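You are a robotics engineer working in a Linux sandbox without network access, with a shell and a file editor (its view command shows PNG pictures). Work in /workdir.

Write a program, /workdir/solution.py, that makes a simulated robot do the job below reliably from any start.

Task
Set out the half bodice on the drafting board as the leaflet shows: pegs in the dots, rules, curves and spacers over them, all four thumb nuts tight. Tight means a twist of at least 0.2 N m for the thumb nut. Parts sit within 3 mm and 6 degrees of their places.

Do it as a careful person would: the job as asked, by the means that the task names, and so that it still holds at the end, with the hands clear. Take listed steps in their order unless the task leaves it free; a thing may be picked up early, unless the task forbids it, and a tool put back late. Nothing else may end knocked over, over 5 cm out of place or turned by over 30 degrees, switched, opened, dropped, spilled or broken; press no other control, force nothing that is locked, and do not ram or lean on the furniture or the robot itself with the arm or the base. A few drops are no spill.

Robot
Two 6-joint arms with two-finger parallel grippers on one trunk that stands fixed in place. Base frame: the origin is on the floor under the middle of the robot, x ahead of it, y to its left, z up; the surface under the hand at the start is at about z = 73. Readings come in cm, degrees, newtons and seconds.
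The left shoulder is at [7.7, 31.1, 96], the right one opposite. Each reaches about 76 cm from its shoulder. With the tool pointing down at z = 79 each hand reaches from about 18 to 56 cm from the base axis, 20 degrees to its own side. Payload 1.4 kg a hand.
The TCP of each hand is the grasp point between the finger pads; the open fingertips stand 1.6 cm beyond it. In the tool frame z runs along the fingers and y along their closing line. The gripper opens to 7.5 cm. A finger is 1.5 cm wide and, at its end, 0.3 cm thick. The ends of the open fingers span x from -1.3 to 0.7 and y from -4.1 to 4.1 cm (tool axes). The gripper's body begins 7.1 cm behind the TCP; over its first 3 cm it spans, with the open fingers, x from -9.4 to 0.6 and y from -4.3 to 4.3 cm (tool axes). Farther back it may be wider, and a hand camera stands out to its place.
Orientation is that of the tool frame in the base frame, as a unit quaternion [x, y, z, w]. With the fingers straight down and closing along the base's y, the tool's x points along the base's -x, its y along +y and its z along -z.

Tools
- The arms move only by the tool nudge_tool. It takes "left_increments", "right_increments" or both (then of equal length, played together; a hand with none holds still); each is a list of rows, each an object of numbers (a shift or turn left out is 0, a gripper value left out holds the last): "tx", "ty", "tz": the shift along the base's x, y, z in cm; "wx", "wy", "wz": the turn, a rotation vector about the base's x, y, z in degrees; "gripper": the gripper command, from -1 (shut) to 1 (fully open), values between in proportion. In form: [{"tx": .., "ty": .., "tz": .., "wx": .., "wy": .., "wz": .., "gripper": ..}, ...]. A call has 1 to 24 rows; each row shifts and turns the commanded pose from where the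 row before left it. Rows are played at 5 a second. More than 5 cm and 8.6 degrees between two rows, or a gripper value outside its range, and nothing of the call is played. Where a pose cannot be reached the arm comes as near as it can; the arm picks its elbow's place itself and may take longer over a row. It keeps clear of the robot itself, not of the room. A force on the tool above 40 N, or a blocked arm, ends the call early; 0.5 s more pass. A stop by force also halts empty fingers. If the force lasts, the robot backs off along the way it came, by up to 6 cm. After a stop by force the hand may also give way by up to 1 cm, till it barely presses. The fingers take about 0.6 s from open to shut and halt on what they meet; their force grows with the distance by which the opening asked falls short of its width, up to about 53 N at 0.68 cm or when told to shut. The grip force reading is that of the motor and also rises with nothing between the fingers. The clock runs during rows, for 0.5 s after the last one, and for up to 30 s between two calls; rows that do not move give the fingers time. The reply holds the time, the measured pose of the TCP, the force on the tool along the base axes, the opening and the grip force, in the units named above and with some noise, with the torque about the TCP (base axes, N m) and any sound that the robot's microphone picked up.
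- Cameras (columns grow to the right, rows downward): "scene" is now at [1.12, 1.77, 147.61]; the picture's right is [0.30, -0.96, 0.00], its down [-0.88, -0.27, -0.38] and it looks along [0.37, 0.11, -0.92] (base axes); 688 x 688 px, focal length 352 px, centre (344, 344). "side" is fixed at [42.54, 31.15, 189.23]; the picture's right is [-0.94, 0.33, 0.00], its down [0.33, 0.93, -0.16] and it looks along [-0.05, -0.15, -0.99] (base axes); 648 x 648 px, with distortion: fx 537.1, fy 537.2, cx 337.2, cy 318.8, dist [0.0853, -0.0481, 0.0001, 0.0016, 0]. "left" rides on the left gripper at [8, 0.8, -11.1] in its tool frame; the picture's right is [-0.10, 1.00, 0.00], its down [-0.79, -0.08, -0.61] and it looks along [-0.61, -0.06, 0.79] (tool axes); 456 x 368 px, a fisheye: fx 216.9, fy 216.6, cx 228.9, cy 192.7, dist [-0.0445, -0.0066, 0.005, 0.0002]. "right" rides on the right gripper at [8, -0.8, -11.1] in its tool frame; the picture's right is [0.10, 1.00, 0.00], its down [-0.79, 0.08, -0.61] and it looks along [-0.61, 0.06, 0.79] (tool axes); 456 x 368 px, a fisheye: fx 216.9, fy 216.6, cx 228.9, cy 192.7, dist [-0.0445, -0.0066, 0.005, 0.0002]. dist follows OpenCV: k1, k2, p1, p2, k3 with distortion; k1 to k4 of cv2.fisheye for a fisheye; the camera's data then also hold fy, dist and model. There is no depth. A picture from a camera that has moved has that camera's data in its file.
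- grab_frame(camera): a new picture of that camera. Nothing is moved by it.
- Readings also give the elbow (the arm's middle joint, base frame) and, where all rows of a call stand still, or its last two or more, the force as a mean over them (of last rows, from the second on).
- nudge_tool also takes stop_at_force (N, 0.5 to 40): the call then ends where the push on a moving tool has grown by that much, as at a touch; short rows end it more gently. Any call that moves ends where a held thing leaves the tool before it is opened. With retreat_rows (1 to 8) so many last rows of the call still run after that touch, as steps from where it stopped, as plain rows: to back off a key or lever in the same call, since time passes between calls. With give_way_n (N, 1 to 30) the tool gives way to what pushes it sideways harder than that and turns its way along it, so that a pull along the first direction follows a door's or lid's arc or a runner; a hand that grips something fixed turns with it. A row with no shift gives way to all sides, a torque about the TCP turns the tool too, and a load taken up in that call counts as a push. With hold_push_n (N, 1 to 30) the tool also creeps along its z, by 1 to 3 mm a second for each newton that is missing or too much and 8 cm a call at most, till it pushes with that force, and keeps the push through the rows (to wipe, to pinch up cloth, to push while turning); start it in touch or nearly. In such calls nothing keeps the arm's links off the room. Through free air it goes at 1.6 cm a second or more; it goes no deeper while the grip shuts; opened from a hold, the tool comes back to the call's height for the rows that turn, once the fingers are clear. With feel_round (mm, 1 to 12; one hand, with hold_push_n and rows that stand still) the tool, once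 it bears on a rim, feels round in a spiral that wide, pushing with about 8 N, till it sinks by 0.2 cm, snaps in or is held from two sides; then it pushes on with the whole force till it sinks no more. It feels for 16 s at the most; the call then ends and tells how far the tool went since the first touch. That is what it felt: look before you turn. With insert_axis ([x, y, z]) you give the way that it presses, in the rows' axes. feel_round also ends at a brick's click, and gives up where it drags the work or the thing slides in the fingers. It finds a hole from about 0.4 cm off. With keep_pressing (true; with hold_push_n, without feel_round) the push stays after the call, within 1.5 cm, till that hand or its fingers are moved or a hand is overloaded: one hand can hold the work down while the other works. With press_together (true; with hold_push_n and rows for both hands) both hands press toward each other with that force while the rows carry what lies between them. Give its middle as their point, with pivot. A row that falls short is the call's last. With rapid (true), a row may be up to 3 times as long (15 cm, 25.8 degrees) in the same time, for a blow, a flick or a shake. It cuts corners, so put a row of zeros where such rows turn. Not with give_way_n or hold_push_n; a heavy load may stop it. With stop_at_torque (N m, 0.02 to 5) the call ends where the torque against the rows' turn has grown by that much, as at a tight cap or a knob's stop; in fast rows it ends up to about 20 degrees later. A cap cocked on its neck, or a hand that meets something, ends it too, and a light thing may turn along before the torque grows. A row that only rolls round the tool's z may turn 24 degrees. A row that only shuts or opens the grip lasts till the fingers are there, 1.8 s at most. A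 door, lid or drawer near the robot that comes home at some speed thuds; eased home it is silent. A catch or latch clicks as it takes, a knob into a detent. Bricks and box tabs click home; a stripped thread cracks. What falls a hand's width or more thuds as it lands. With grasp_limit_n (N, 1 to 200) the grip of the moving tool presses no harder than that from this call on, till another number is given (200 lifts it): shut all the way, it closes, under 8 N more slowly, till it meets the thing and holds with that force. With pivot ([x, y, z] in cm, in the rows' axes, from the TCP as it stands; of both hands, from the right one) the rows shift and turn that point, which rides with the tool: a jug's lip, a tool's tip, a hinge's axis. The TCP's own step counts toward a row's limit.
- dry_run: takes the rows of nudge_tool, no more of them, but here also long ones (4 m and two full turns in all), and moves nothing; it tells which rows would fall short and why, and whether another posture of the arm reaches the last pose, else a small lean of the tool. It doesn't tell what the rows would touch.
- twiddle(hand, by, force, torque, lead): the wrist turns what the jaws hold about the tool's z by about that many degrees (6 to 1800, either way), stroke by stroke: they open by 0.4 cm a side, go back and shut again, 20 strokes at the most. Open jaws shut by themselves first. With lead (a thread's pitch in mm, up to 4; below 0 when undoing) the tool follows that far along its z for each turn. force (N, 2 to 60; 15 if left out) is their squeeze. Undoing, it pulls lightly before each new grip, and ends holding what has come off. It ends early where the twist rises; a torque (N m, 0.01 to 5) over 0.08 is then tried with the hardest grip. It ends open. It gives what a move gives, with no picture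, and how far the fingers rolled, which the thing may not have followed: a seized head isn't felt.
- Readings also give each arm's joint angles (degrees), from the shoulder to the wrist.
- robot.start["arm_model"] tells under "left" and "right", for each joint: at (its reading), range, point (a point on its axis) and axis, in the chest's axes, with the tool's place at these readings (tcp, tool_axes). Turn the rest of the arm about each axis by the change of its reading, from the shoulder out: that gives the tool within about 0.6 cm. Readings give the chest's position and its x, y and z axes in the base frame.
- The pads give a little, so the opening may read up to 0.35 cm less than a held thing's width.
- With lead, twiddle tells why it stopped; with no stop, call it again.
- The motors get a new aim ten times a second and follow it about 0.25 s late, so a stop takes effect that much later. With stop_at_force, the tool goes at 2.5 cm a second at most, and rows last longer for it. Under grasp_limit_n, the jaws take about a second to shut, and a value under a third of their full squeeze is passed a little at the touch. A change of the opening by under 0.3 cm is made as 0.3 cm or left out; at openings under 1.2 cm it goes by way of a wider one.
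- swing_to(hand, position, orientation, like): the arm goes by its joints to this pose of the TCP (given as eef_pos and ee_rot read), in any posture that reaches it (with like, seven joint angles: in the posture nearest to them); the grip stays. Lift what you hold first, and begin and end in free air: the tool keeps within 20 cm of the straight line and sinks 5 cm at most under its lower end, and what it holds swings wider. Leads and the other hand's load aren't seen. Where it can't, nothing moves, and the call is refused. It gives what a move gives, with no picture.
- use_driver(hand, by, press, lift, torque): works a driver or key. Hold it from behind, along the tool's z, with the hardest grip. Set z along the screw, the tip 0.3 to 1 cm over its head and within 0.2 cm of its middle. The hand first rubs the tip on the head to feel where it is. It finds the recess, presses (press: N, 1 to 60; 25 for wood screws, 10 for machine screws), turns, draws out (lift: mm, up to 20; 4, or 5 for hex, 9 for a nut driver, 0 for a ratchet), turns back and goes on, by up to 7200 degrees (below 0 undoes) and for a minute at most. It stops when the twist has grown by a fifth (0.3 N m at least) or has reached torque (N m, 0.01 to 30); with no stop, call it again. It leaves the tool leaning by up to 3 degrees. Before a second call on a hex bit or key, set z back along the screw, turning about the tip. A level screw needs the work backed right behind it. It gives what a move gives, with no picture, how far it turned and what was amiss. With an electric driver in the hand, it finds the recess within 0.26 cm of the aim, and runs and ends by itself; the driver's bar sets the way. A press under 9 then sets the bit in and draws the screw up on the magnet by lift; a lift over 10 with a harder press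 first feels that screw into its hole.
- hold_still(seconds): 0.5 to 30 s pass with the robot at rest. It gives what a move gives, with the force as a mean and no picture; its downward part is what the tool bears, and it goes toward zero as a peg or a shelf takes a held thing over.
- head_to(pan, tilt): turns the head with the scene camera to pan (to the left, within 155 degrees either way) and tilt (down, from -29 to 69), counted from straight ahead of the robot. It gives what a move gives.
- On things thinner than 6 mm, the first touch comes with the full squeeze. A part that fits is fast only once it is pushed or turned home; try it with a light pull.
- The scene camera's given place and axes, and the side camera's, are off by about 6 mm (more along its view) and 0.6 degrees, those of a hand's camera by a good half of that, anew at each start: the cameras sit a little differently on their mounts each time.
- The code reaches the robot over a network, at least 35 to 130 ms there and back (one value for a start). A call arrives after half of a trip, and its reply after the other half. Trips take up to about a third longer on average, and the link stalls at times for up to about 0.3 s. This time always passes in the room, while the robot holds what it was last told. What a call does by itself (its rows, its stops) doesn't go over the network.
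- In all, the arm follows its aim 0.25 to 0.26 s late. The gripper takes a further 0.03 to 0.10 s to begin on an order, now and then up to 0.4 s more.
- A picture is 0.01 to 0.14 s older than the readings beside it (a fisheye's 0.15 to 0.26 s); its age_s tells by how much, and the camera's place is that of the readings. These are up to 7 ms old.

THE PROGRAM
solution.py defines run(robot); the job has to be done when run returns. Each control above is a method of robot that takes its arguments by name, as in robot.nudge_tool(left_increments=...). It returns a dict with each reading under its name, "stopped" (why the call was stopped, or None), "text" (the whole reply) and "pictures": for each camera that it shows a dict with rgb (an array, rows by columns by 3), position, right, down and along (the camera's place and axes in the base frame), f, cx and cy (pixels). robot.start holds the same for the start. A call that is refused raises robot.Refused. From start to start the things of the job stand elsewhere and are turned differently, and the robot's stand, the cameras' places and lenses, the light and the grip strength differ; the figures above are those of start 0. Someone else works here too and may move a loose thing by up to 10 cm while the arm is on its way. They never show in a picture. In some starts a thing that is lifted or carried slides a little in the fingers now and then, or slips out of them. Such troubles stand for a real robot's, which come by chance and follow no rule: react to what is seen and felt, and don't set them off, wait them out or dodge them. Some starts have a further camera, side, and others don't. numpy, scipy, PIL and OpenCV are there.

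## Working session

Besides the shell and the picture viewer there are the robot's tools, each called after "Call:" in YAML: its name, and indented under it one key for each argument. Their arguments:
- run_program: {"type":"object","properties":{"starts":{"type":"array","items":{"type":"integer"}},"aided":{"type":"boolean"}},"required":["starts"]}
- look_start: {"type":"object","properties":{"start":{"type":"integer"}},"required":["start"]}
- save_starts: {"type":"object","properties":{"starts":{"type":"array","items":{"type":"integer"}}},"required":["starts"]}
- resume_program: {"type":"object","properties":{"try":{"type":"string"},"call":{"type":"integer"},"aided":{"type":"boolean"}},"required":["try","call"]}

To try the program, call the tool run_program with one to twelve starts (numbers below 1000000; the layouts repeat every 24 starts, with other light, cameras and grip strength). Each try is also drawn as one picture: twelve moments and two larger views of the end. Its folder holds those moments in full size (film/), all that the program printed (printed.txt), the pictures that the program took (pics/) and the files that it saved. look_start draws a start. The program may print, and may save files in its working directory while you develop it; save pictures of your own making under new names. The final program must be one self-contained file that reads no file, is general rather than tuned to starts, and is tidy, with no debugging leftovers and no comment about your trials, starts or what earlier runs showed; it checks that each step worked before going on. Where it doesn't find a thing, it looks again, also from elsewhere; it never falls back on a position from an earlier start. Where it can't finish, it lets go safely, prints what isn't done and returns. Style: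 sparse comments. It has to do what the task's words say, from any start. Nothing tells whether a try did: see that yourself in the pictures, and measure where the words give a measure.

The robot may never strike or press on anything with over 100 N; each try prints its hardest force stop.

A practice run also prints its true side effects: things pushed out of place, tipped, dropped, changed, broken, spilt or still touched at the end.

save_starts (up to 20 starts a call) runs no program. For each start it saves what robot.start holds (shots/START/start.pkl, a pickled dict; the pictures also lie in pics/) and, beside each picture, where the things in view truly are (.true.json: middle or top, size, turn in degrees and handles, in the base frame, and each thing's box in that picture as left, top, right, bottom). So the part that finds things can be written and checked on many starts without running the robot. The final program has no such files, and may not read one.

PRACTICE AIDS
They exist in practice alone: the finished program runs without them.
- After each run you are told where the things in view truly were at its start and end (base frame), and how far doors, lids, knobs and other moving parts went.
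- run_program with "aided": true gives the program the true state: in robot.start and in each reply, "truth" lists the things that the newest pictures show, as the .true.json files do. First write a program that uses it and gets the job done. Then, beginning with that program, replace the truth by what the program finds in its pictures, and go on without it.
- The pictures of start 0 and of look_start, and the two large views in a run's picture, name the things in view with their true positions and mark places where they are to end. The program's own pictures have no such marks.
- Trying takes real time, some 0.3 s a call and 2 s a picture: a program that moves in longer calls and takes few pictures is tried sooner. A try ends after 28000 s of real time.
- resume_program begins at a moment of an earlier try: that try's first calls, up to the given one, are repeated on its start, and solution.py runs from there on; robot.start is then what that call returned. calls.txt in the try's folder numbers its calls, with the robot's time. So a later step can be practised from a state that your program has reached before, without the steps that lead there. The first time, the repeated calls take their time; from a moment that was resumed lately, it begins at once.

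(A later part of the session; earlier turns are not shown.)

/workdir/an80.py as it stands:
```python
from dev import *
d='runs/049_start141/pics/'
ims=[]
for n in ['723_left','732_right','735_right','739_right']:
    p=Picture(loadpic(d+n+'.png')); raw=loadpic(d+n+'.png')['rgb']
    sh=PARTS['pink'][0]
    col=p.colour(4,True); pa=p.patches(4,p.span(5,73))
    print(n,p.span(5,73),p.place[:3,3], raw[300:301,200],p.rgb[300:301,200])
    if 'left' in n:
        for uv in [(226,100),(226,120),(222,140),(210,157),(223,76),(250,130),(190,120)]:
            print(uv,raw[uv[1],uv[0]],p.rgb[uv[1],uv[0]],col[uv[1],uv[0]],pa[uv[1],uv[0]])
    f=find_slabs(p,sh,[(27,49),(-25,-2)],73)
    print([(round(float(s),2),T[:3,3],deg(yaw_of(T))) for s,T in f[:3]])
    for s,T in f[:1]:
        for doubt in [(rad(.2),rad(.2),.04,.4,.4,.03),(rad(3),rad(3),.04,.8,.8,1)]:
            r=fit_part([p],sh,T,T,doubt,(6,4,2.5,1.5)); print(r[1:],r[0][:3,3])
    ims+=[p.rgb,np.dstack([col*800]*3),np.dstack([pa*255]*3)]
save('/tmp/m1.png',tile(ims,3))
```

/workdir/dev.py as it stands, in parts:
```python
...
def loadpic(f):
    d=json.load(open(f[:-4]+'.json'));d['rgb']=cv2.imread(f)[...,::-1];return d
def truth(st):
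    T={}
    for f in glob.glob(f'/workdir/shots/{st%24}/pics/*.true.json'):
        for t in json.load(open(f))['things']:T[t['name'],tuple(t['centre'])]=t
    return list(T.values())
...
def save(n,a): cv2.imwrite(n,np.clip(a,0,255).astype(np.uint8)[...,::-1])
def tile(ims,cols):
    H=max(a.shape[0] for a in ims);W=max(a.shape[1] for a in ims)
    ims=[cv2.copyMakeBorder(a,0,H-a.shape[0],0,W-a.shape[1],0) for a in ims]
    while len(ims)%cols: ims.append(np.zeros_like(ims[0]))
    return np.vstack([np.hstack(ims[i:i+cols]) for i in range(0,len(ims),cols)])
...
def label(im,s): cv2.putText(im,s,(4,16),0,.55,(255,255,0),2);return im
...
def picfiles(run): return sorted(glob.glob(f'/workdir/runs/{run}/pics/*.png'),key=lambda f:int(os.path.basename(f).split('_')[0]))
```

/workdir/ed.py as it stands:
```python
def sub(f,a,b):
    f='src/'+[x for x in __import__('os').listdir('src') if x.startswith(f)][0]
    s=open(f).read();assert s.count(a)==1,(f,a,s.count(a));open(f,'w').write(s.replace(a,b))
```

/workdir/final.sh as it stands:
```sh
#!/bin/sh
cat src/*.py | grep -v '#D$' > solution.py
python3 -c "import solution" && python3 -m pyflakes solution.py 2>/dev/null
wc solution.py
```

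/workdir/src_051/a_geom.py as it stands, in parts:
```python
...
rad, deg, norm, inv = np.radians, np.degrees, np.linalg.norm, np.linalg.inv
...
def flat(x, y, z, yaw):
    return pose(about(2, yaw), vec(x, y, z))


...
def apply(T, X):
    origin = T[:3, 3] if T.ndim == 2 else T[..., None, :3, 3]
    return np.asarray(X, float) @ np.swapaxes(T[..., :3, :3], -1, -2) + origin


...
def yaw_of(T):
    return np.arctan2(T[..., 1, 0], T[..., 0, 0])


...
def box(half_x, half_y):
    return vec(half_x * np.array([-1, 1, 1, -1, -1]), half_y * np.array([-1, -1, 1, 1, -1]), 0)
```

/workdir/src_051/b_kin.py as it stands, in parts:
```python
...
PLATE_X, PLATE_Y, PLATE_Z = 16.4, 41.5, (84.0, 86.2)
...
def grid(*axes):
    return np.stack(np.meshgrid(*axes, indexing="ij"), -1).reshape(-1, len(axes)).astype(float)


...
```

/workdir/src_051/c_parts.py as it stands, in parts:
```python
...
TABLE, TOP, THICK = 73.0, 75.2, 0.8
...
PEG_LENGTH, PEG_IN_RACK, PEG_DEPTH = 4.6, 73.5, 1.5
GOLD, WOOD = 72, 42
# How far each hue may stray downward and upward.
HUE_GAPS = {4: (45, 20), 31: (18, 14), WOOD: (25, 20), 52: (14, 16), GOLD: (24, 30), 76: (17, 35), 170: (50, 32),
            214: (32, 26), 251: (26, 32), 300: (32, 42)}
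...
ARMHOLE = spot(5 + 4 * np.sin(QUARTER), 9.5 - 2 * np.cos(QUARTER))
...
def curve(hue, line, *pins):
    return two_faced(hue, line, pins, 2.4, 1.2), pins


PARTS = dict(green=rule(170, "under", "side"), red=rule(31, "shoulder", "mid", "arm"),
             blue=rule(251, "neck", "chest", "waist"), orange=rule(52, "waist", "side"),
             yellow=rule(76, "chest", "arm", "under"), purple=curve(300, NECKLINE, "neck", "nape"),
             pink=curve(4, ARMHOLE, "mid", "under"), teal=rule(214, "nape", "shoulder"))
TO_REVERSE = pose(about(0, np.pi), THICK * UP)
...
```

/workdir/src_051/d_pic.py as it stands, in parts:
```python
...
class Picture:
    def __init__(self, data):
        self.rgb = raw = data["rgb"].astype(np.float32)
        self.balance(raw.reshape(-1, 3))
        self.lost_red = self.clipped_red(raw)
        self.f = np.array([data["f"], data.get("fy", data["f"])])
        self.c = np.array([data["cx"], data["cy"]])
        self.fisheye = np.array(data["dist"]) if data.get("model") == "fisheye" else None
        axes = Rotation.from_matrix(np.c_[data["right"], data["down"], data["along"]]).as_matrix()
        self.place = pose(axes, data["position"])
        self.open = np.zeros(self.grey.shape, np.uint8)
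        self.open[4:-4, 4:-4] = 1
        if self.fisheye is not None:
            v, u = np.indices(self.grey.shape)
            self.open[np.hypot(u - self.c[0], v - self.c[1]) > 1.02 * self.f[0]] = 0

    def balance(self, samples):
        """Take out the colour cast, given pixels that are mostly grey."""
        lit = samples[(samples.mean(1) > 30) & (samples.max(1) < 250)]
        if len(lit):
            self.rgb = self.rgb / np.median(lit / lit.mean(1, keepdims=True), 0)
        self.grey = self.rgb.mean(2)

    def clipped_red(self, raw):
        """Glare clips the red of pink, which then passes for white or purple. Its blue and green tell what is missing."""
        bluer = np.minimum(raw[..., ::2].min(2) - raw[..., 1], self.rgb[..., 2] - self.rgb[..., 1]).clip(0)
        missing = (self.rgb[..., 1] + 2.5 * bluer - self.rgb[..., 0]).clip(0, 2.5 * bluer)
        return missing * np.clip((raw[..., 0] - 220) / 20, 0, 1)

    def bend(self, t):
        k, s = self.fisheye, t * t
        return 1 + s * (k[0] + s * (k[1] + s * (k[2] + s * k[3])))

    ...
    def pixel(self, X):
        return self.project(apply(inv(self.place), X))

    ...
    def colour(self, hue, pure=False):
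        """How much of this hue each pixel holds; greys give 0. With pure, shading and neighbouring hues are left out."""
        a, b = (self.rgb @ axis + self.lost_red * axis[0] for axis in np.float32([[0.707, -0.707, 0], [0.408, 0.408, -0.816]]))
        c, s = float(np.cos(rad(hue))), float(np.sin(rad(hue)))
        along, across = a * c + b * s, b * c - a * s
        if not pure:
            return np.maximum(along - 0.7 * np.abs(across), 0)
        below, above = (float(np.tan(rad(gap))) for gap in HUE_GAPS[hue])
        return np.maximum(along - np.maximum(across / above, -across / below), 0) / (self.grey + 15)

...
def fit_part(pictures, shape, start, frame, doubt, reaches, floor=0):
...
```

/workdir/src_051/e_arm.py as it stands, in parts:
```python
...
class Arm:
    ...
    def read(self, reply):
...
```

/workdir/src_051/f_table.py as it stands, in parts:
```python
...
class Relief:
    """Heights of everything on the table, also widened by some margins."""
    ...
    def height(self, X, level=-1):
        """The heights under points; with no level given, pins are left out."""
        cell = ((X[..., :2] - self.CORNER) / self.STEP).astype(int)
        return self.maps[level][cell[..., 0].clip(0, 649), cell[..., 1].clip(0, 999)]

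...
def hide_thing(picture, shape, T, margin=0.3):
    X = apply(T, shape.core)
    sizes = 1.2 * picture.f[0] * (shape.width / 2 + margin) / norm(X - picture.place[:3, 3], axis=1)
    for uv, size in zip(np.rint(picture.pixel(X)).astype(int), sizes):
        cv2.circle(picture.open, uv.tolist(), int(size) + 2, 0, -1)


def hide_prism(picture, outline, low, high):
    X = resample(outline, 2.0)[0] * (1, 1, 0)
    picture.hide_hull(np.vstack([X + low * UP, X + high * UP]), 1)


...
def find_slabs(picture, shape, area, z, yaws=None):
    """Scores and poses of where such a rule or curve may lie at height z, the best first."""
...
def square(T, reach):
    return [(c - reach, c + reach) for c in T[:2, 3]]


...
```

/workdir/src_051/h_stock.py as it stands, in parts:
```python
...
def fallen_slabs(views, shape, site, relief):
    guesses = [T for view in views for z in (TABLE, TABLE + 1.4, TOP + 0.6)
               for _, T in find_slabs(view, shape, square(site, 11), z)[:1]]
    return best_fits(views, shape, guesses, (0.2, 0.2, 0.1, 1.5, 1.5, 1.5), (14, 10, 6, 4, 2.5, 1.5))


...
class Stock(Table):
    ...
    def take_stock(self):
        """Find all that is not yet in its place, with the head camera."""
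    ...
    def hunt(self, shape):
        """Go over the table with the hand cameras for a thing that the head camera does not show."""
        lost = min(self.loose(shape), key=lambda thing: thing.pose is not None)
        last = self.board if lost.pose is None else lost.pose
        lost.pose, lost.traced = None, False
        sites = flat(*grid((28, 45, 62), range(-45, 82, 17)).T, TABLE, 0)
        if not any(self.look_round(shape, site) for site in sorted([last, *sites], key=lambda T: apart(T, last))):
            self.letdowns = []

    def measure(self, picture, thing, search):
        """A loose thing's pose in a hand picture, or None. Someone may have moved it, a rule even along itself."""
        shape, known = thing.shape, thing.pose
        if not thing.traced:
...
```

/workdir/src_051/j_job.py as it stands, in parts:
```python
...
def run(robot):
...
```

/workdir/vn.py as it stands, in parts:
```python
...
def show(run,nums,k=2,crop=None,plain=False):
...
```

View /tmp/m1.png

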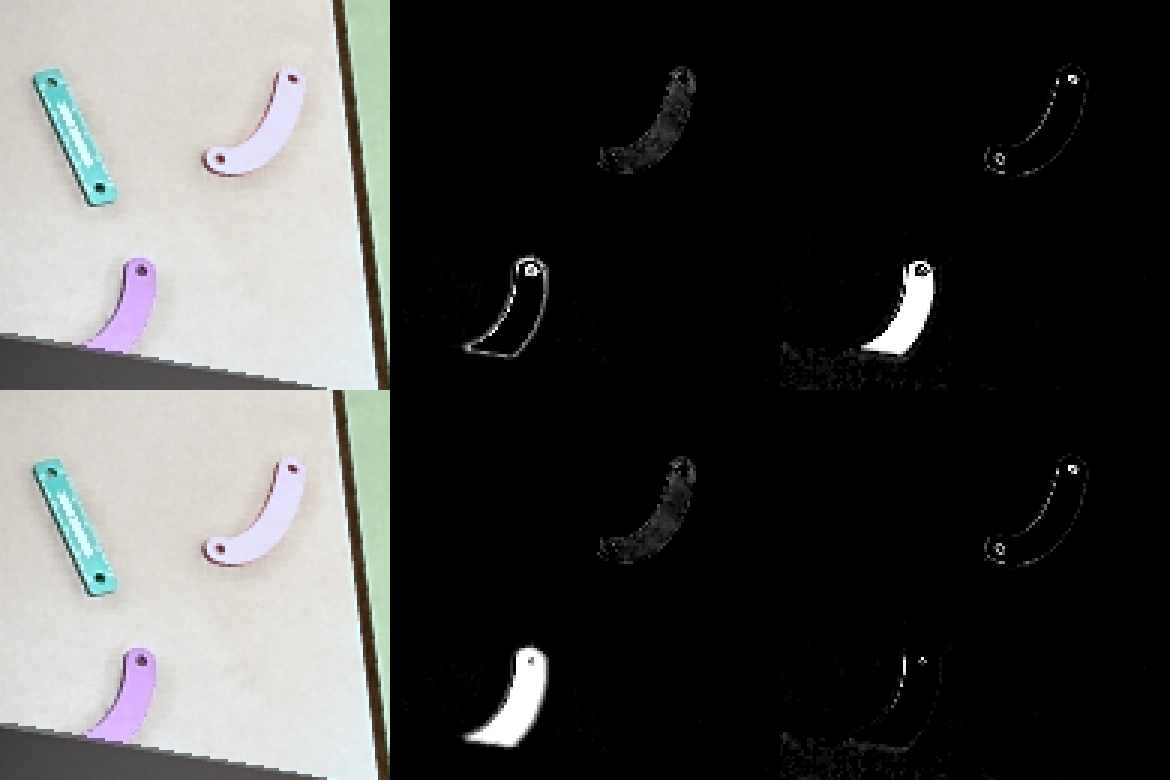

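View /tmp/m2.png

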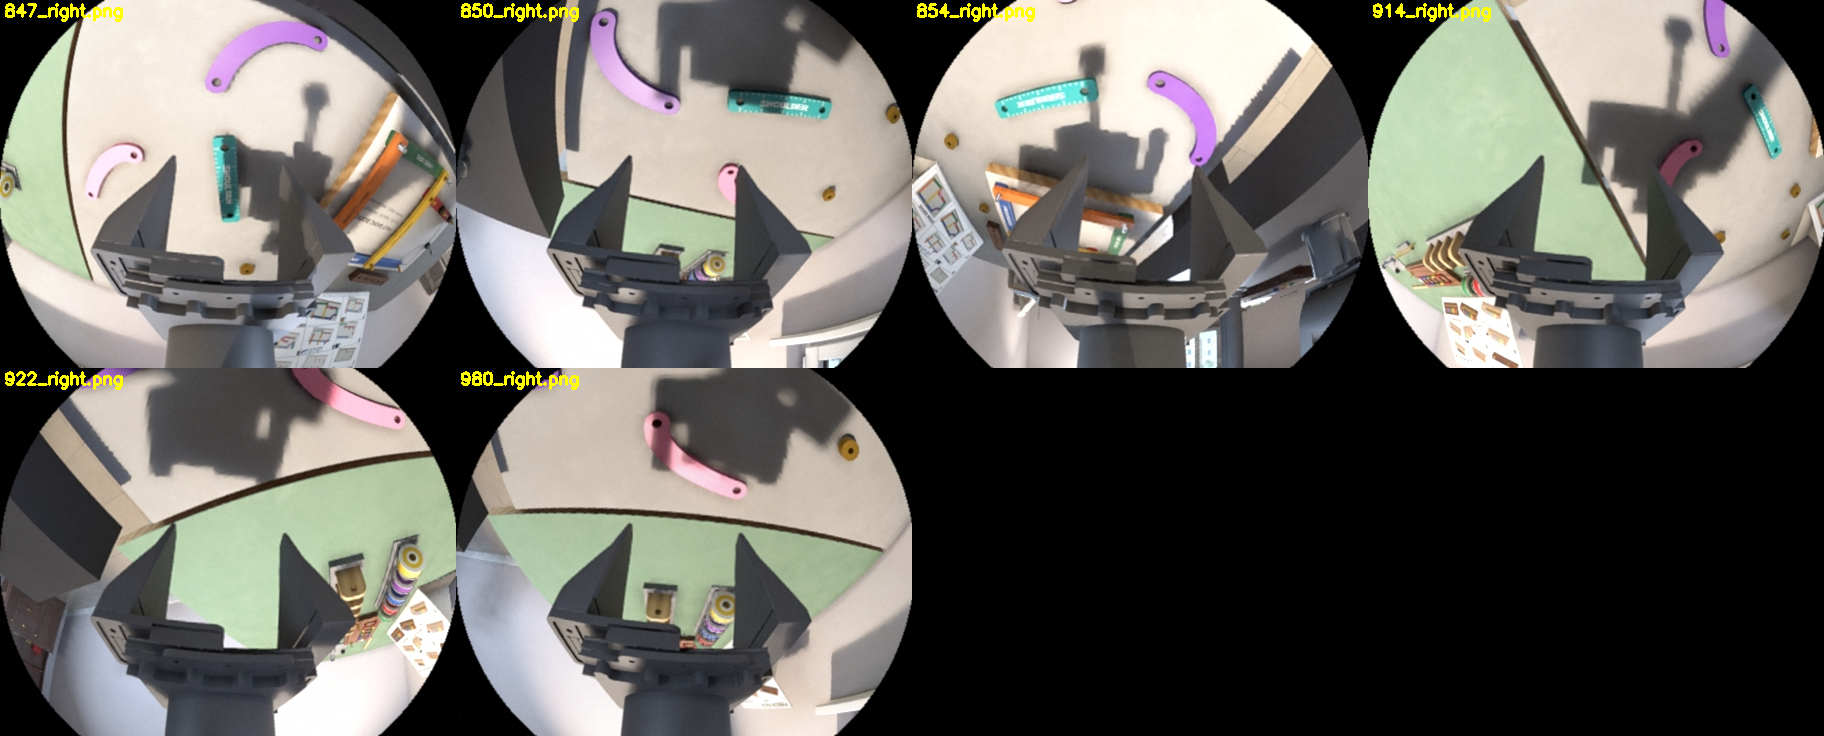

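```bash
cd /workdir; cat > an87.py <<'E'
from dev import *
import dev
dev.note=lambda *a:print('   ',*a)
d='runs/051_start147/pics/';sh=PARTS['purple'][0];ims=[]
V=[Picture(loadpic(d+n+'.png')) for n in('847_right','850_right','854_right')]
for p in V:
    f=find_slabs(p,sh,square(flat(28,-28,73,0),11),73)
    print([(round(float(s),2),T[:2,3].round(1).tolist(),int(deg(yaw_of(T)))) for s,T in f[:3]],[fit_part([p],sh,T,T,(.05,.05,.05,1,1,1),(6,4,2.5,1.5))[1:] for s,T in f[:1]],p.lost_red.max())
    ims+=[np.dstack([p.colour(300,True)*900]*3)]
print(len(fallen_slabs(V,sh,flat(28,-28,73,0),None)))
save('/tmp/m1.png',tile(ims,3))
E
python3 an87.py; grep -n "def calibrate" -A48 src/e_arm.py; grep -n "def look" -A12 src/e_arm.py
```

```text
[(0.82, [19.7, -26.7], -93), (0.36, [17.3, -27.3], 39)] [(np.float64(0.9333333333333333), 112)] 78.98471
[(0.54, [20.9, -26.4], -93), (0.35, [18.8, -22.8], -122), (0.33, [19.1, -19.5], -158)] [(np.float64(0.775), 93)] 76.45926
[(0.93, [19.7, -27.9], -93), (0.37, [17.0, -28.2], 36), (0.36, [25.7, -33.0], 84)] [(np.float64(0.975), 117)] 67.197266
    fits [(0.29, 104, 28), (0.32, 115, 11), (0.29, 106, 8), (0.32, 115, 12), (0.29, 103, 9), (0.15, 54, 16), (0.29, 106, 7), (0.37, 133, 6), (0.25, 89, 6)]
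0
66:    def calibrate(self, views, board, board_doubt):
67-        """Fit the errors to views of the board and of the fingertips, some of them in touch with the board.
68-
69-        Gives the board's pose and how many views agree.
70-        """
71-        Q, seen = np.array([v.q for v in views]), np.array([v.board for v in views])
72-        tips = [(fingertip(v.opening, side), uv) for v in views for side, uv in v.tips if uv is not None]
73-        usual = np.r_[USUAL_ERRORS, board[:2, 3], yaw_of(board)]
74-        spread = np.r_[ERROR_SPREAD, board_doubt, board_doubt, board_doubt / 80]
75-
76-        def misses(x):
77-            self.set_errors(x[:-3])
78-            D = inv(self.true(Q) @ self.mount) @ flat(x[-3], x[-2], TOP, x[-1]) @ inv(seen)
79-            at_tips = [(views[0].project(apply(inv(self.mount), X)) - uv) / 0.5 for X, uv in tips]
80-            touches = [lowest_corner(inv(self.mount @ v.board), v.opening) / 0.04 for v in views if v.touching]
81-            return np.concatenate([D[:, :3, 3].ravel() / 0.05, deg(rotvec(D[:, :3, :3])).ravel() / 0.1, *at_tips, touches])
82-
83-        def costs(z):
84-            m = misses(usual + z * spread)
85-            drift = (self.true(Q) - chain(Q)[2])[:, :3, 3].mean(0) - self.foot
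86-            return np.r_[np.sign(m) * 2 * np.sqrt(np.log1p(m * m / 4)), z, drift / 0.5]
87-
88-        x = usual + spread * least_squares(costs, (np.r_[self.errors, usual[-3:]] - usual) / spread).x
89-        agree = norm(misses(x)[:3 * len(views)].reshape(-1, 3), axis=1) < 4
90-        return flat(x[-3], x[-2], TOP, x[-1]), agree.sum()
91-
92-    def send(self, aims, opening=None, regrip=None, **options):
93-        """Play joint aims; with regrip the jaws open that wide meanwhile. False if the robot stopped on the way."""
94-        if self.astray:
95-            self.find_aim()
96-        rows, stride = [], 3 if options.get("rapid") else 1
97-        for A in shift(self.foot) @ chain(np.asarray(aims))[2]:
98-            step = np.r_[A[:3, 3] - self.aim[:3, 3], deg(rotvec(A[:3, :3] @ self.aim[:3, :3].T))]
99-            n = int(max(norm(step[:3]) / 4.9, norm(step[3:]) / 8.5) / stride) + 1
100-            step = np.round(step / n, 2)
101-            rows += [dict(zip(("tx", "ty", "tz", "wx", "wy", "wz"), map(float, step))) for _ in range(n)]
102-            self.aim = pose(rot(n * rad(step[3:])) @ self.aim[:3, :3], self.aim[:3, 3] + n * step[:3])
103-        if opening is not None:
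104-            rows[0]["gripper"] = float(np.clip(opening / 3.75 - 1, -1, 1))
105-        if regrip is not None:
106-            rows = [{"gripper": regrip / 3.75 - 1}, *rows, {"gripper": -1.0}]
107-        for k in range(0, len(rows), 24):
108-            reply = self.robot.nudge_tool(**{self.hand + "_increments": rows[k:k + 24]}, **options)
109-            cut_short = bool(reply["stopped"]) or "out of reach" in reply["text"]
110-            if cut_short:
111-                note("SHORT", k, len(rows), [l for l in reply["text"].split("\n") if not l.startswith(("left_", "right_", "chest", "head", "time"))], deg(self.q).round())  #D
112-                break
113-        self.read(reply)
114-        if cut_short:
220:    def look(self):
221-        picture = Picture(self.robot.grab_frame(camera=self.hand)["pictures"][self.hand])
222-        tool = self.tool
223-        picture.q, picture.opening, picture.place = self.q, self.opening, tool @ self.mount
224-        for side in (-1, 1):
225-            for k in (0, 4, 6):
226-                picture.hide_hull(apply(tool, finger_points(self.opening, FINGER[k:k + (5 if k == 0 else 3)], [side])), 2)
227-        picture.hide_hull(apply(tool, np.vstack([HOUSING * (1, 1.3, 1), grid((-8, 0), (-4, 4), (-20,))])))
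228-        return picture
229-
230-
```

View /tmp/m1.png

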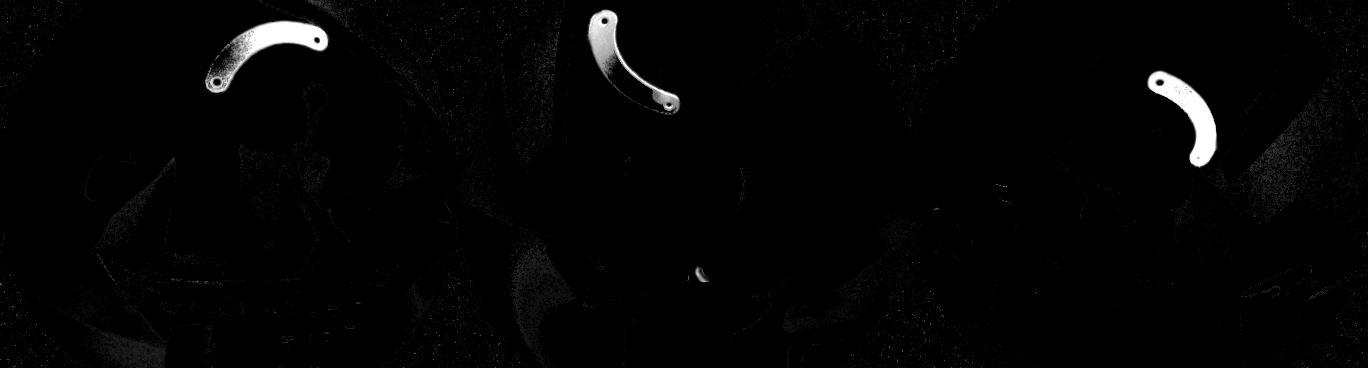

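```bash
cd /workdir; python3 - <<'E'
from dev import *
pu,pk=PARTS['purple'][0],PARTS['pink'][0]
X=apply(flat(21.5,-28,73,rad(171)),pk.hull);R=Relief([(X[:len(pk.outline)],73.8)])
core=apply(flat(21.5,-27.7,73,rad(-90)),pu.core);print('share of the purple under the false pink',np.mean(R.height(core)>core[:,2]+.2))
from ed import sub
sub('d','''        self.rgb = raw = data["rgb"].astype(np.float32)
        self.balance(raw.reshape(-1, 3))
        self.lost_red = self.clipped_red(raw)
''','''        self.rgb = self.raw = data["rgb"].astype(np.float32)
        self.balance(self.rgb.reshape(-1, 3))
''')
s=open('src/d_pic.py').read()
i=s.index('    def clipped_red');j=s.index('    def bend')
s=s[:i]+'''    def clipped_red(self):
        """Glare clips the red of pink, which then passes for white or purple. Its blue and green tell what is missing."""
        tint = np.minimum(self.raw[..., 0] - self.raw[..., 1], self.rgb[..., 2] - self.rgb[..., 1]).clip(0, 25)
        missing = (self.rgb[..., 1] + 2.5 * tint - self.rgb[..., 0]).clip(0, 2.5 * tint)
        return missing * np.clip((self.raw[..., 0] - 220) / 20, 0, 1)

'''+s[j:]
open('src/d_pic.py','w').write(s)
sub('d','''        a, b = (self.rgb @ axis + self.lost_red * axis[0] for axis in np.float32([[0.707, -0.707, 0], [0.408, 0.408, -0.816]]))
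''','''        red = self.clipped_red() if hue == PINK else 0
        a, b = (self.rgb @ axis + red * axis[0] for axis in np.float32([[0.707, -0.707, 0], [0.408, 0.408, -0.816]]))
''')
sub('c','GOLD, WOOD = 72, 42','PINK, WOOD, GOLD = 4, 42, 72')
sub('c','{4: (45, 20)','{PINK: (45, 20)')
sub('c','curve(4, ARMHOLE','curve(PINK, ARMHOLE')
sub('h','''for a thing that the head camera does not show."""''','''for a thing that the head camera misses or takes for another."""''')
sub('h','''        lost.pose, lost.traced = None, False
        sites''','''        lost.pose, lost.traced = None, False
        unsure = [thing for thing in self.things if not (shape.round or thing.shape.round or thing.traced or thing.place)]
        for thing in unsure:
            thing.pose = None
        sites''')
sub('h','''            self.letdowns = []

''','''            self.letdowns = []
        elif unsure:
            self.take_stock()

''')
E
cat > an88.py <<'E'
from dev import *
import dev
from multiprocessing import Pool
dev.note=lambda *a:None
real=Picture.clipped_red
def one(run):
    st=int(run.split('start')[1]);F=[f for f in picfiles(run) if 'scene' in f]
    if len(F)<2: return None
    out=[run]
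    for on in(0,1):
        Picture.clipped_red=real if on else (lambda s:0)
        p=Picture(loadpic(F[1]))
        u, v = p.pixel(grid(range(22, 58), range(-35, 65), [TABLE])).astype(int).clip(0, len(p.grey) - 1).T
        p.balance(p.rgb[v,u]);hide_prism(p, box(PLATE_X, PLATE_Y), *PLATE_Z)
        for name in('purple','pink'):
            c=[t['centre'] for t in truth(st) if name in t['name']][0];sh=PARTS[name][0]
            if on and name=='purple':
                if hide is not None: hide_thing(p,sh,hide,-.1)
                continue
            f=find_slabs(p,sh,((14,82),(-55,10)),73)
            good=[s for s,T in f if norm(T[:2,3]-c[:2])<4]+[0];bad=[s for s,T in f if norm(T[:2,3]-c[:2])>8]+[0]
            out+=[round(float(good[0]),2),round(float(bad[0]),2)]
            if name=='purple':
                hide=f[0][1] if f else None
                if f: hide_thing(p,sh,hide,-.1)
    return out
if __name__=='__main__':
    runs={r.split('start')[1]:r for r in sorted(os.listdir('runs')) if r[:3] in('031','033','034','037','044','045','046','049','051')}
    R=[r for r in Pool().map(one,list(runs.values())) if r]
    a=np.array([r[1:] for r in R]);print(len(R),'purple good,bad | pink old good,bad | pink new good,bad');print(np.percentile(a,(0,5,50,95,100),0))
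    for r in R:
        if min(r[1]-r[2],r[3]-r[4],r[5]-r[6])<.25 or min(r[1],r[3],r[5])<.5: print(r)
E
time OMP_NUM_THREADS=1 python3 an88.py; python3 an80.py | grep -E '^\(np|^\['
```

```text
share of the purple under the false pink 0.9642857142857143
105 purple good,bad | pink old good,bad | pink new good,bad
[[0.34 0.   0.   0.   0.   0.  ]
 [0.49 0.   0.56 0.   0.67 0.  ]
 [0.87 0.   0.8  0.35 0.83 0.36]
 [0.94 0.34 0.92 0.43 0.93 0.43]
 [0.96 0.38 0.95 0.45 0.95 0.45]]
['031_start3', 0.42, 0.0, 0.84, 0.0, 0.84, 0.0]
['031_start5', 0.45, 0.0, 0.77, 0.0, 0.82, 0.0]
['033_start42', 0.4, 0.0, 0.77, 0.0, 0.78, 0.0]
['033_start44', 0.51, 0.0, 0.55, 0.32, 0.72, 0.32]
['034_start48', 0.49, 0.0, 0.94, 0.0, 0.94, 0.0]
['034_start51', 0.62, 0.38, 0.68, 0.35, 0.68, 0.35]
['034_start52', 0.93, 0.0, 0.55, 0.43, 0.55, 0.43]
['034_start57', 0.95, 0.0, 0.62, 0.39, 0.91, 0.39]
['034_start60', 0.5, 0.0, 0.0, 0.0, 0.0, 0.0]
['037_start75', 0.34, 0.0, 0.0, 0.33, 0.0, 0.33]
['044_start107', 0.91, 0.0, 0.63, 0.44, 0.85, 0.44]
['044_start98', 0.93, 0.34, 0.56, 0.43, 0.88, 0.42]
['045_start113', 0.62, 0.0, 0.56, 0.35, 0.86, 0.35]
['046_start120', 0.43, 0.0, 0.74, 0.0, 0.74, 0.0]
['051_start147', 0.59, 0.0, 0.0, 0.31, 0.9, 0.37]
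[(0.68, array([ 39.3, -16. ,  73. ]), np.float64(-90.00000000000001))]
(np.float64(0.8275862068965517), 96) [ 39.15 -16.03  73.  ]
(np.float64(0.9137931034482759), 106) [ 39.12 -16.24  72.73]
[(0.95, array([ 39. , -13.6,  73. ]), np.float64(-90.00000000000001))]
(np.float64(0.6551724137931034), 76) [ 38.93 -13.73  72.99]
(np.float64(0.9310344827586207), 108) [ 39.05 -13.8   72.47]
[(0.87, array([ 39.3, -13.3,  73. ]), np.float64(-93.00000000000003))]
(np.float64(0.6810344827586207), 79) [ 39.2  -13.36  72.98]
(np.float64(0.8362068965517241), 97) [ 39.34 -13.44  72.65]
[(0.86, array([ 39.6, -13.9,  73. ]), np.float64(-90.00000000000001))]
(np.float64(0.9051724137931034), 105) [ 39.58 -13.79  72.99]
(np.float64(0.9224137931034483), 107) [ 39.54 -13.76  72.83]
real	0m27.782s
user	0m50.341s
sys	0m0.970s
```

```bash
cd /workdir; cat > an89.py <<'E'
from dev import *
ims=[]
for run in('034_start60','037_start75','034_start52'):
    st=int(run.split('start')[1]);F=[f for f in picfiles(run) if 'scene' in f];p=Picture(loadpic(F[1]));print(F[1])
    u, v = p.pixel(grid(range(22, 58), range(-35, 65), [TABLE])).astype(int).clip(0, len(p.grey) - 1).T
    p.balance(p.rgb[v,u])
    c=[t['centre'] for t in truth(st) if 'pink' in t['name']][0];u,v=p.pixel(np.array(c)).astype(int)
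    k=np.unravel_index((p.rgb[...,2]-p.rgb[...,1])[v-8:v+8,u-8:u+8].argmax(),(16,16));print(p.raw[v-8+k[0],u-8+k[1]],p.rgb[v-8+k[0],u-8+k[1]],p.raw[v,u-25],p.rgb[v,u-25])
    ims+=[cv2.resize(a[v-70:v+90,u-100:u+60].astype(np.float32),None,fx=2,fy=2,interpolation=0) for a in (p.raw,p.rgb,np.dstack([p.colour(300,True)*1500]*3),np.dstack([p.colour(4,True)*1500]*3))]
save('/tmp/m1.png',tile(ims,4))
E
python3 an89.py
```

```text
/workdir/runs/034_start60/pics/005_scene.png
[42.  8. 28.] [43.63  8.19 26.52] [228. 229. 246.] [236.83 234.31 233.02]
/workdir/runs/037_start75/pics/005_scene.png
[71. 32. 43.] [71.22 32.61 42.65] [252. 241. 237.] [252.79 245.6  235.05]
/workdir/runs/034_start52/pics/005_scene.png
[250. 193. 254.] [277.75 196.98 225.63] [174. 190. 220.] [193.31 193.92 195.42]
```

View /tmp/m1.png

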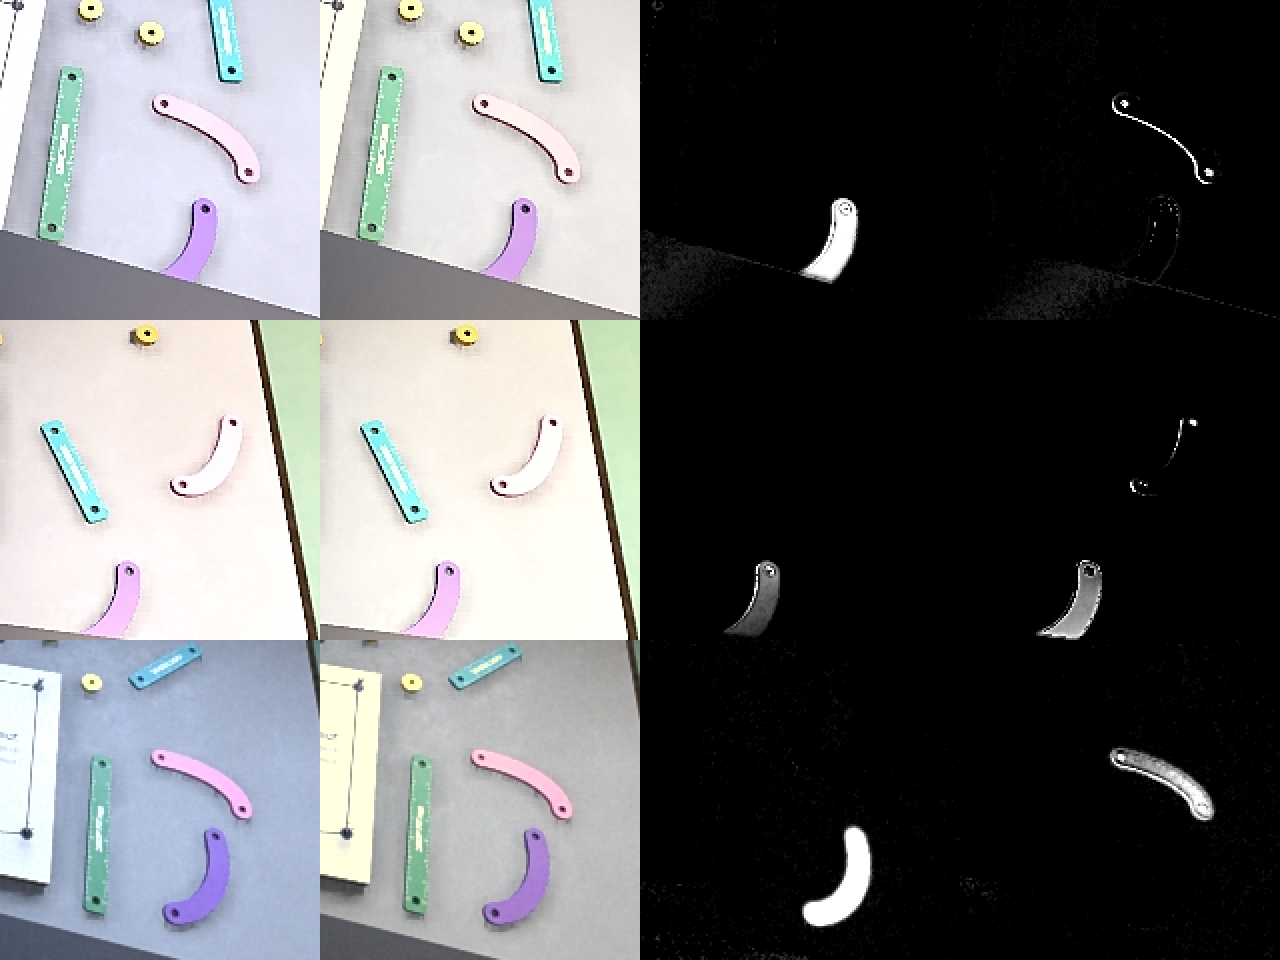

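```bash
cd /workdir; cat an70.py; ls runs/051_start143/film | tail -3; python3 - <<'E'
from dev import *
ims=[]
for st in range(141,153):
    f=sorted(glob.glob(f'runs/051_start{st}/film/*'))[-1];a=cv2.imread(f)[...,::-1];H,W=a.shape[:2];x0=(W-H)//2
    ims.append(label(cv2.resize(a[int(.28*H):int(.68*H),x0+int(.2*H):x0+int(.72*H)].astype(np.float32),(440,338),interpolation=cv2.INTER_CUBIC),str(st)))
save('/tmp/m1.png',tile(ims,4))
E
```

```text
from dev import *
import sys
rows=[]
for run in sorted(glob.glob(f'runs/{sys.argv[1]}_*'),key=lambda r:int(r.split('start')[1])):
    C=[l.split() for l in open(run+'/calls.txt')];C=[(int(c[0]),float(c[1]),c[3]) for c in C]
    F=sorted(glob.glob(run+'/pics/*.png'),key=lambda f:int(os.path.basename(f).split('_')[0]))
    g=[k for k,c in enumerate(C) if c[2]=='grab_frame'];F=F[-len(g):]
    # pictures that follow a row of short single-step calls (tightening)
    ks=[]
    for i,k in enumerate(g):
        d=np.diff([c[1] for c in C[max(k-9,0):k]])
        if i and k-g[i-1]>9 and 'scene' not in F[i] and C[k][1]>900 and np.sum(d<1.45)>=4 and np.diff([c[1] for c in C[g[i-1]:k]]).max()>3 and np.sum(np.diff([c[1] for c in C[g[i-1]:k]])>2.8)>=3: ks.append(i)
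    print(run,[os.path.basename(F[i]) for i in ks])
    ims=[]
    for i in ks[-4:]:
        im=cv2.imread(F[i])[...,::-1].astype(np.float32);im=cv2.resize(im[105:205,175:285],None,fx=2.4,fy=2.4,interpolation=cv2.INTER_CUBIC);im*=235/np.percentile(im,98)
        im=np.ascontiguousarray(im);cv2.putText(im,run.split('start')[1],(5,18),0,.6,(255,0,0),2);ims.append(im)
    rows+=ims+[np.zeros_like(ims[0])]*(4-len(ims))
save('v/a.png',tile(rows,8))
09_2032s.png
10_2646s.png
11_2780s.png
```

View /tmp/m1.png

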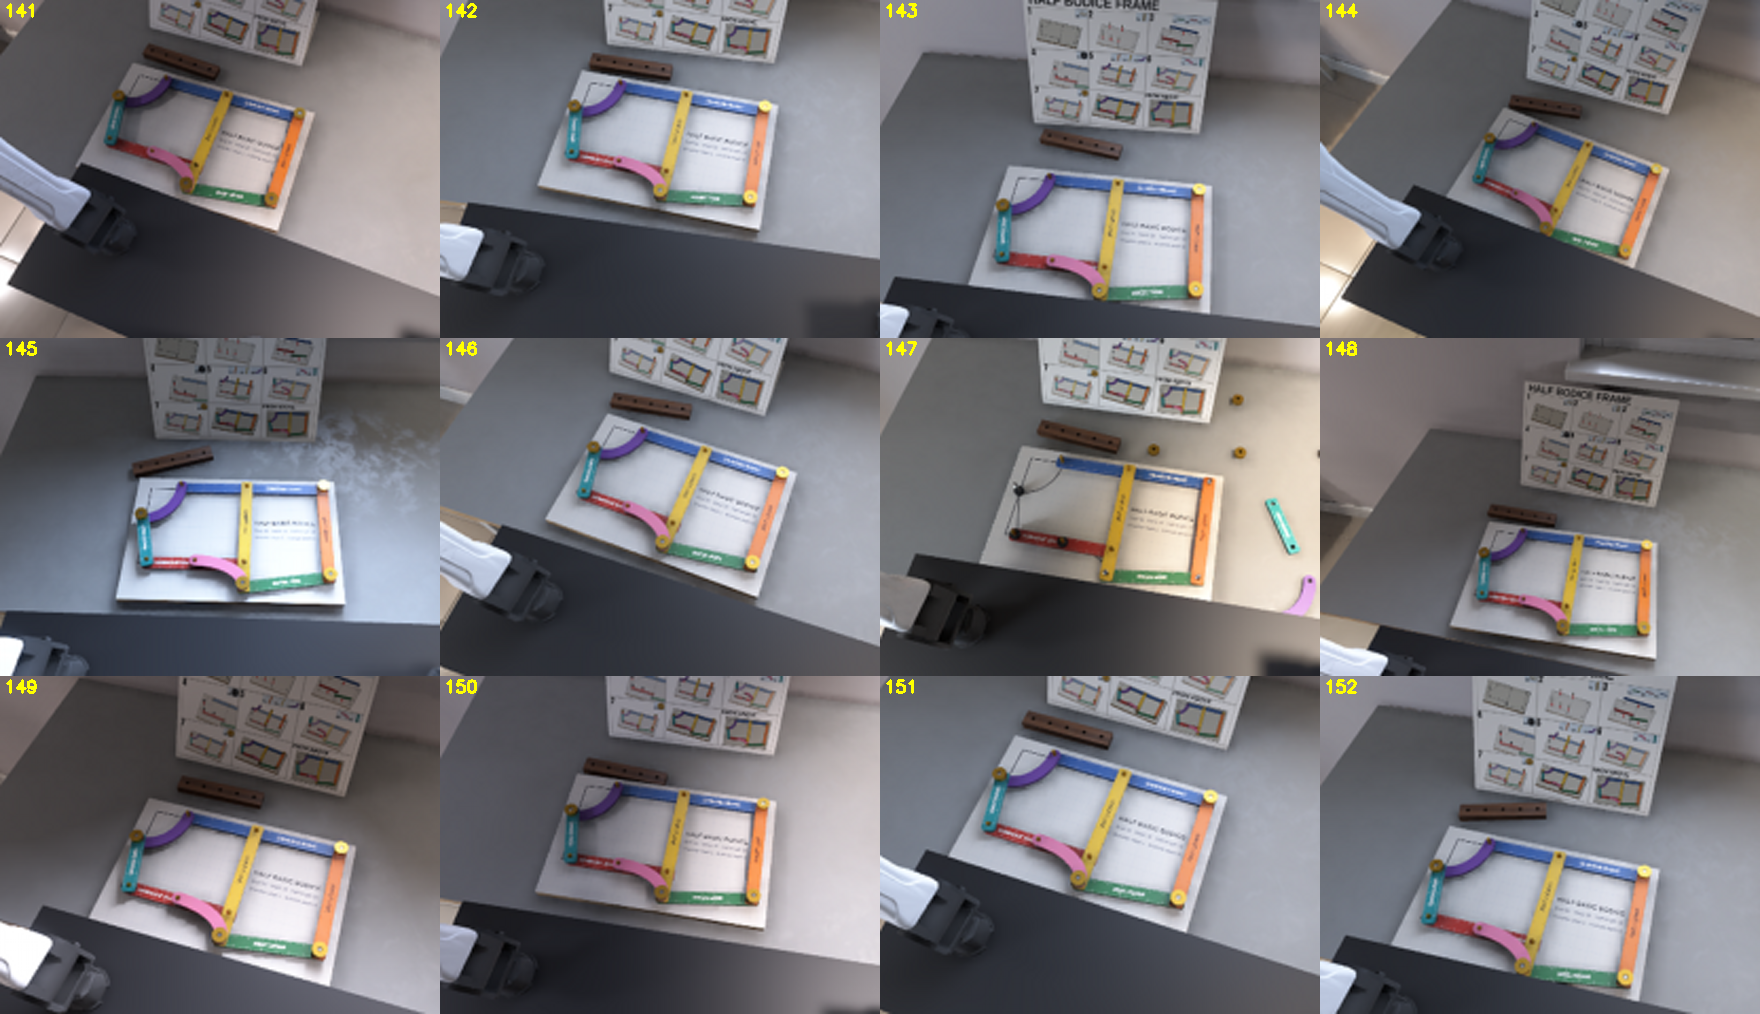

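```bash
cd /workdir; sed -i 's/np.zeros_like(ims\[0\])/np.zeros((240,264,3),np.float32)/' an70.py; python3 an70.py 051 | cut -c1-150; ./final.sh; grep -nE "note\(|checkpoint|#D|NOTES|open\(|truth" solution.py; awk 'length>135' solution.py | wc -l; OMP_NUM_THREADS=1 python3 an81.py | grep -E "pink|purple"
```

```text
runs/051_start141 ['996_left.png', '1086_left.png', '1199_left.png', '1334_left.png']
runs/051_start142 ['1265_right.png', '1337_right.png', '1425_left.png', '1533_left.png']
runs/051_start143 ['1069_right.png', '1244_right.png', '1332_left.png', '1518_left.png']
runs/051_start144 ['946_right.png', '1074_left.png', '1205_left.png', '1357_left.png']
runs/051_start145 ['977_right.png', '1057_right.png', '1157_left.png', '1270_left.png']
runs/051_start146 ['1064_right.png', '1187_left.png', '1319_left.png', '1456_left.png']
runs/051_start147 []
runs/051_start148 ['984_right.png', '1067_right.png', '1167_left.png', '1296_left.png']
runs/051_start149 ['920_right.png', '1010_right.png', '1111_left.png', '1271_left.png']
runs/051_start150 ['1105_right.png', '1190_right.png', '1288_left.png', '1396_left.png']
runs/051_start151 ['1034_left.png', '1146_right.png', '1266_left.png', '1373_left.png']
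runs/051_start152 ['960_right.png', '1062_right.png', '1156_left.png', '1292_left.png']
  2407  15372 119147 solution.py
0
sight purple 197 share [0.   0.4  0.86 0.96] col [0.   0.05 0.15 0.29] find [0.35 0.56 0.65 0.79]
sight pink 103 share [0.69 0.81 0.86 0.92] col [0.02 0.07 0.16 0.24] find [0.43 0.5  0.65 0.79]
held purple 223 share [0.25 0.37 0.68 0.86] col [0.04 0.05 0.09 0.22] find [0. 0. 0. 0.]
held pink 257 share [0.63 0.76 0.9  0.96] col [0.05 0.17 0.2  0.25] find [0. 0. 0. 0.]
confirm purple 44 share [0.48 0.64 0.78 0.88] col [0.16 0.19 0.21 0.34] find [0. 0. 0. 0.]
confirm pink 44 share [0.11 0.12 0.73 0.83] col [0.   0.   0.21 0.28] find [0. 0. 0. 0.]
```

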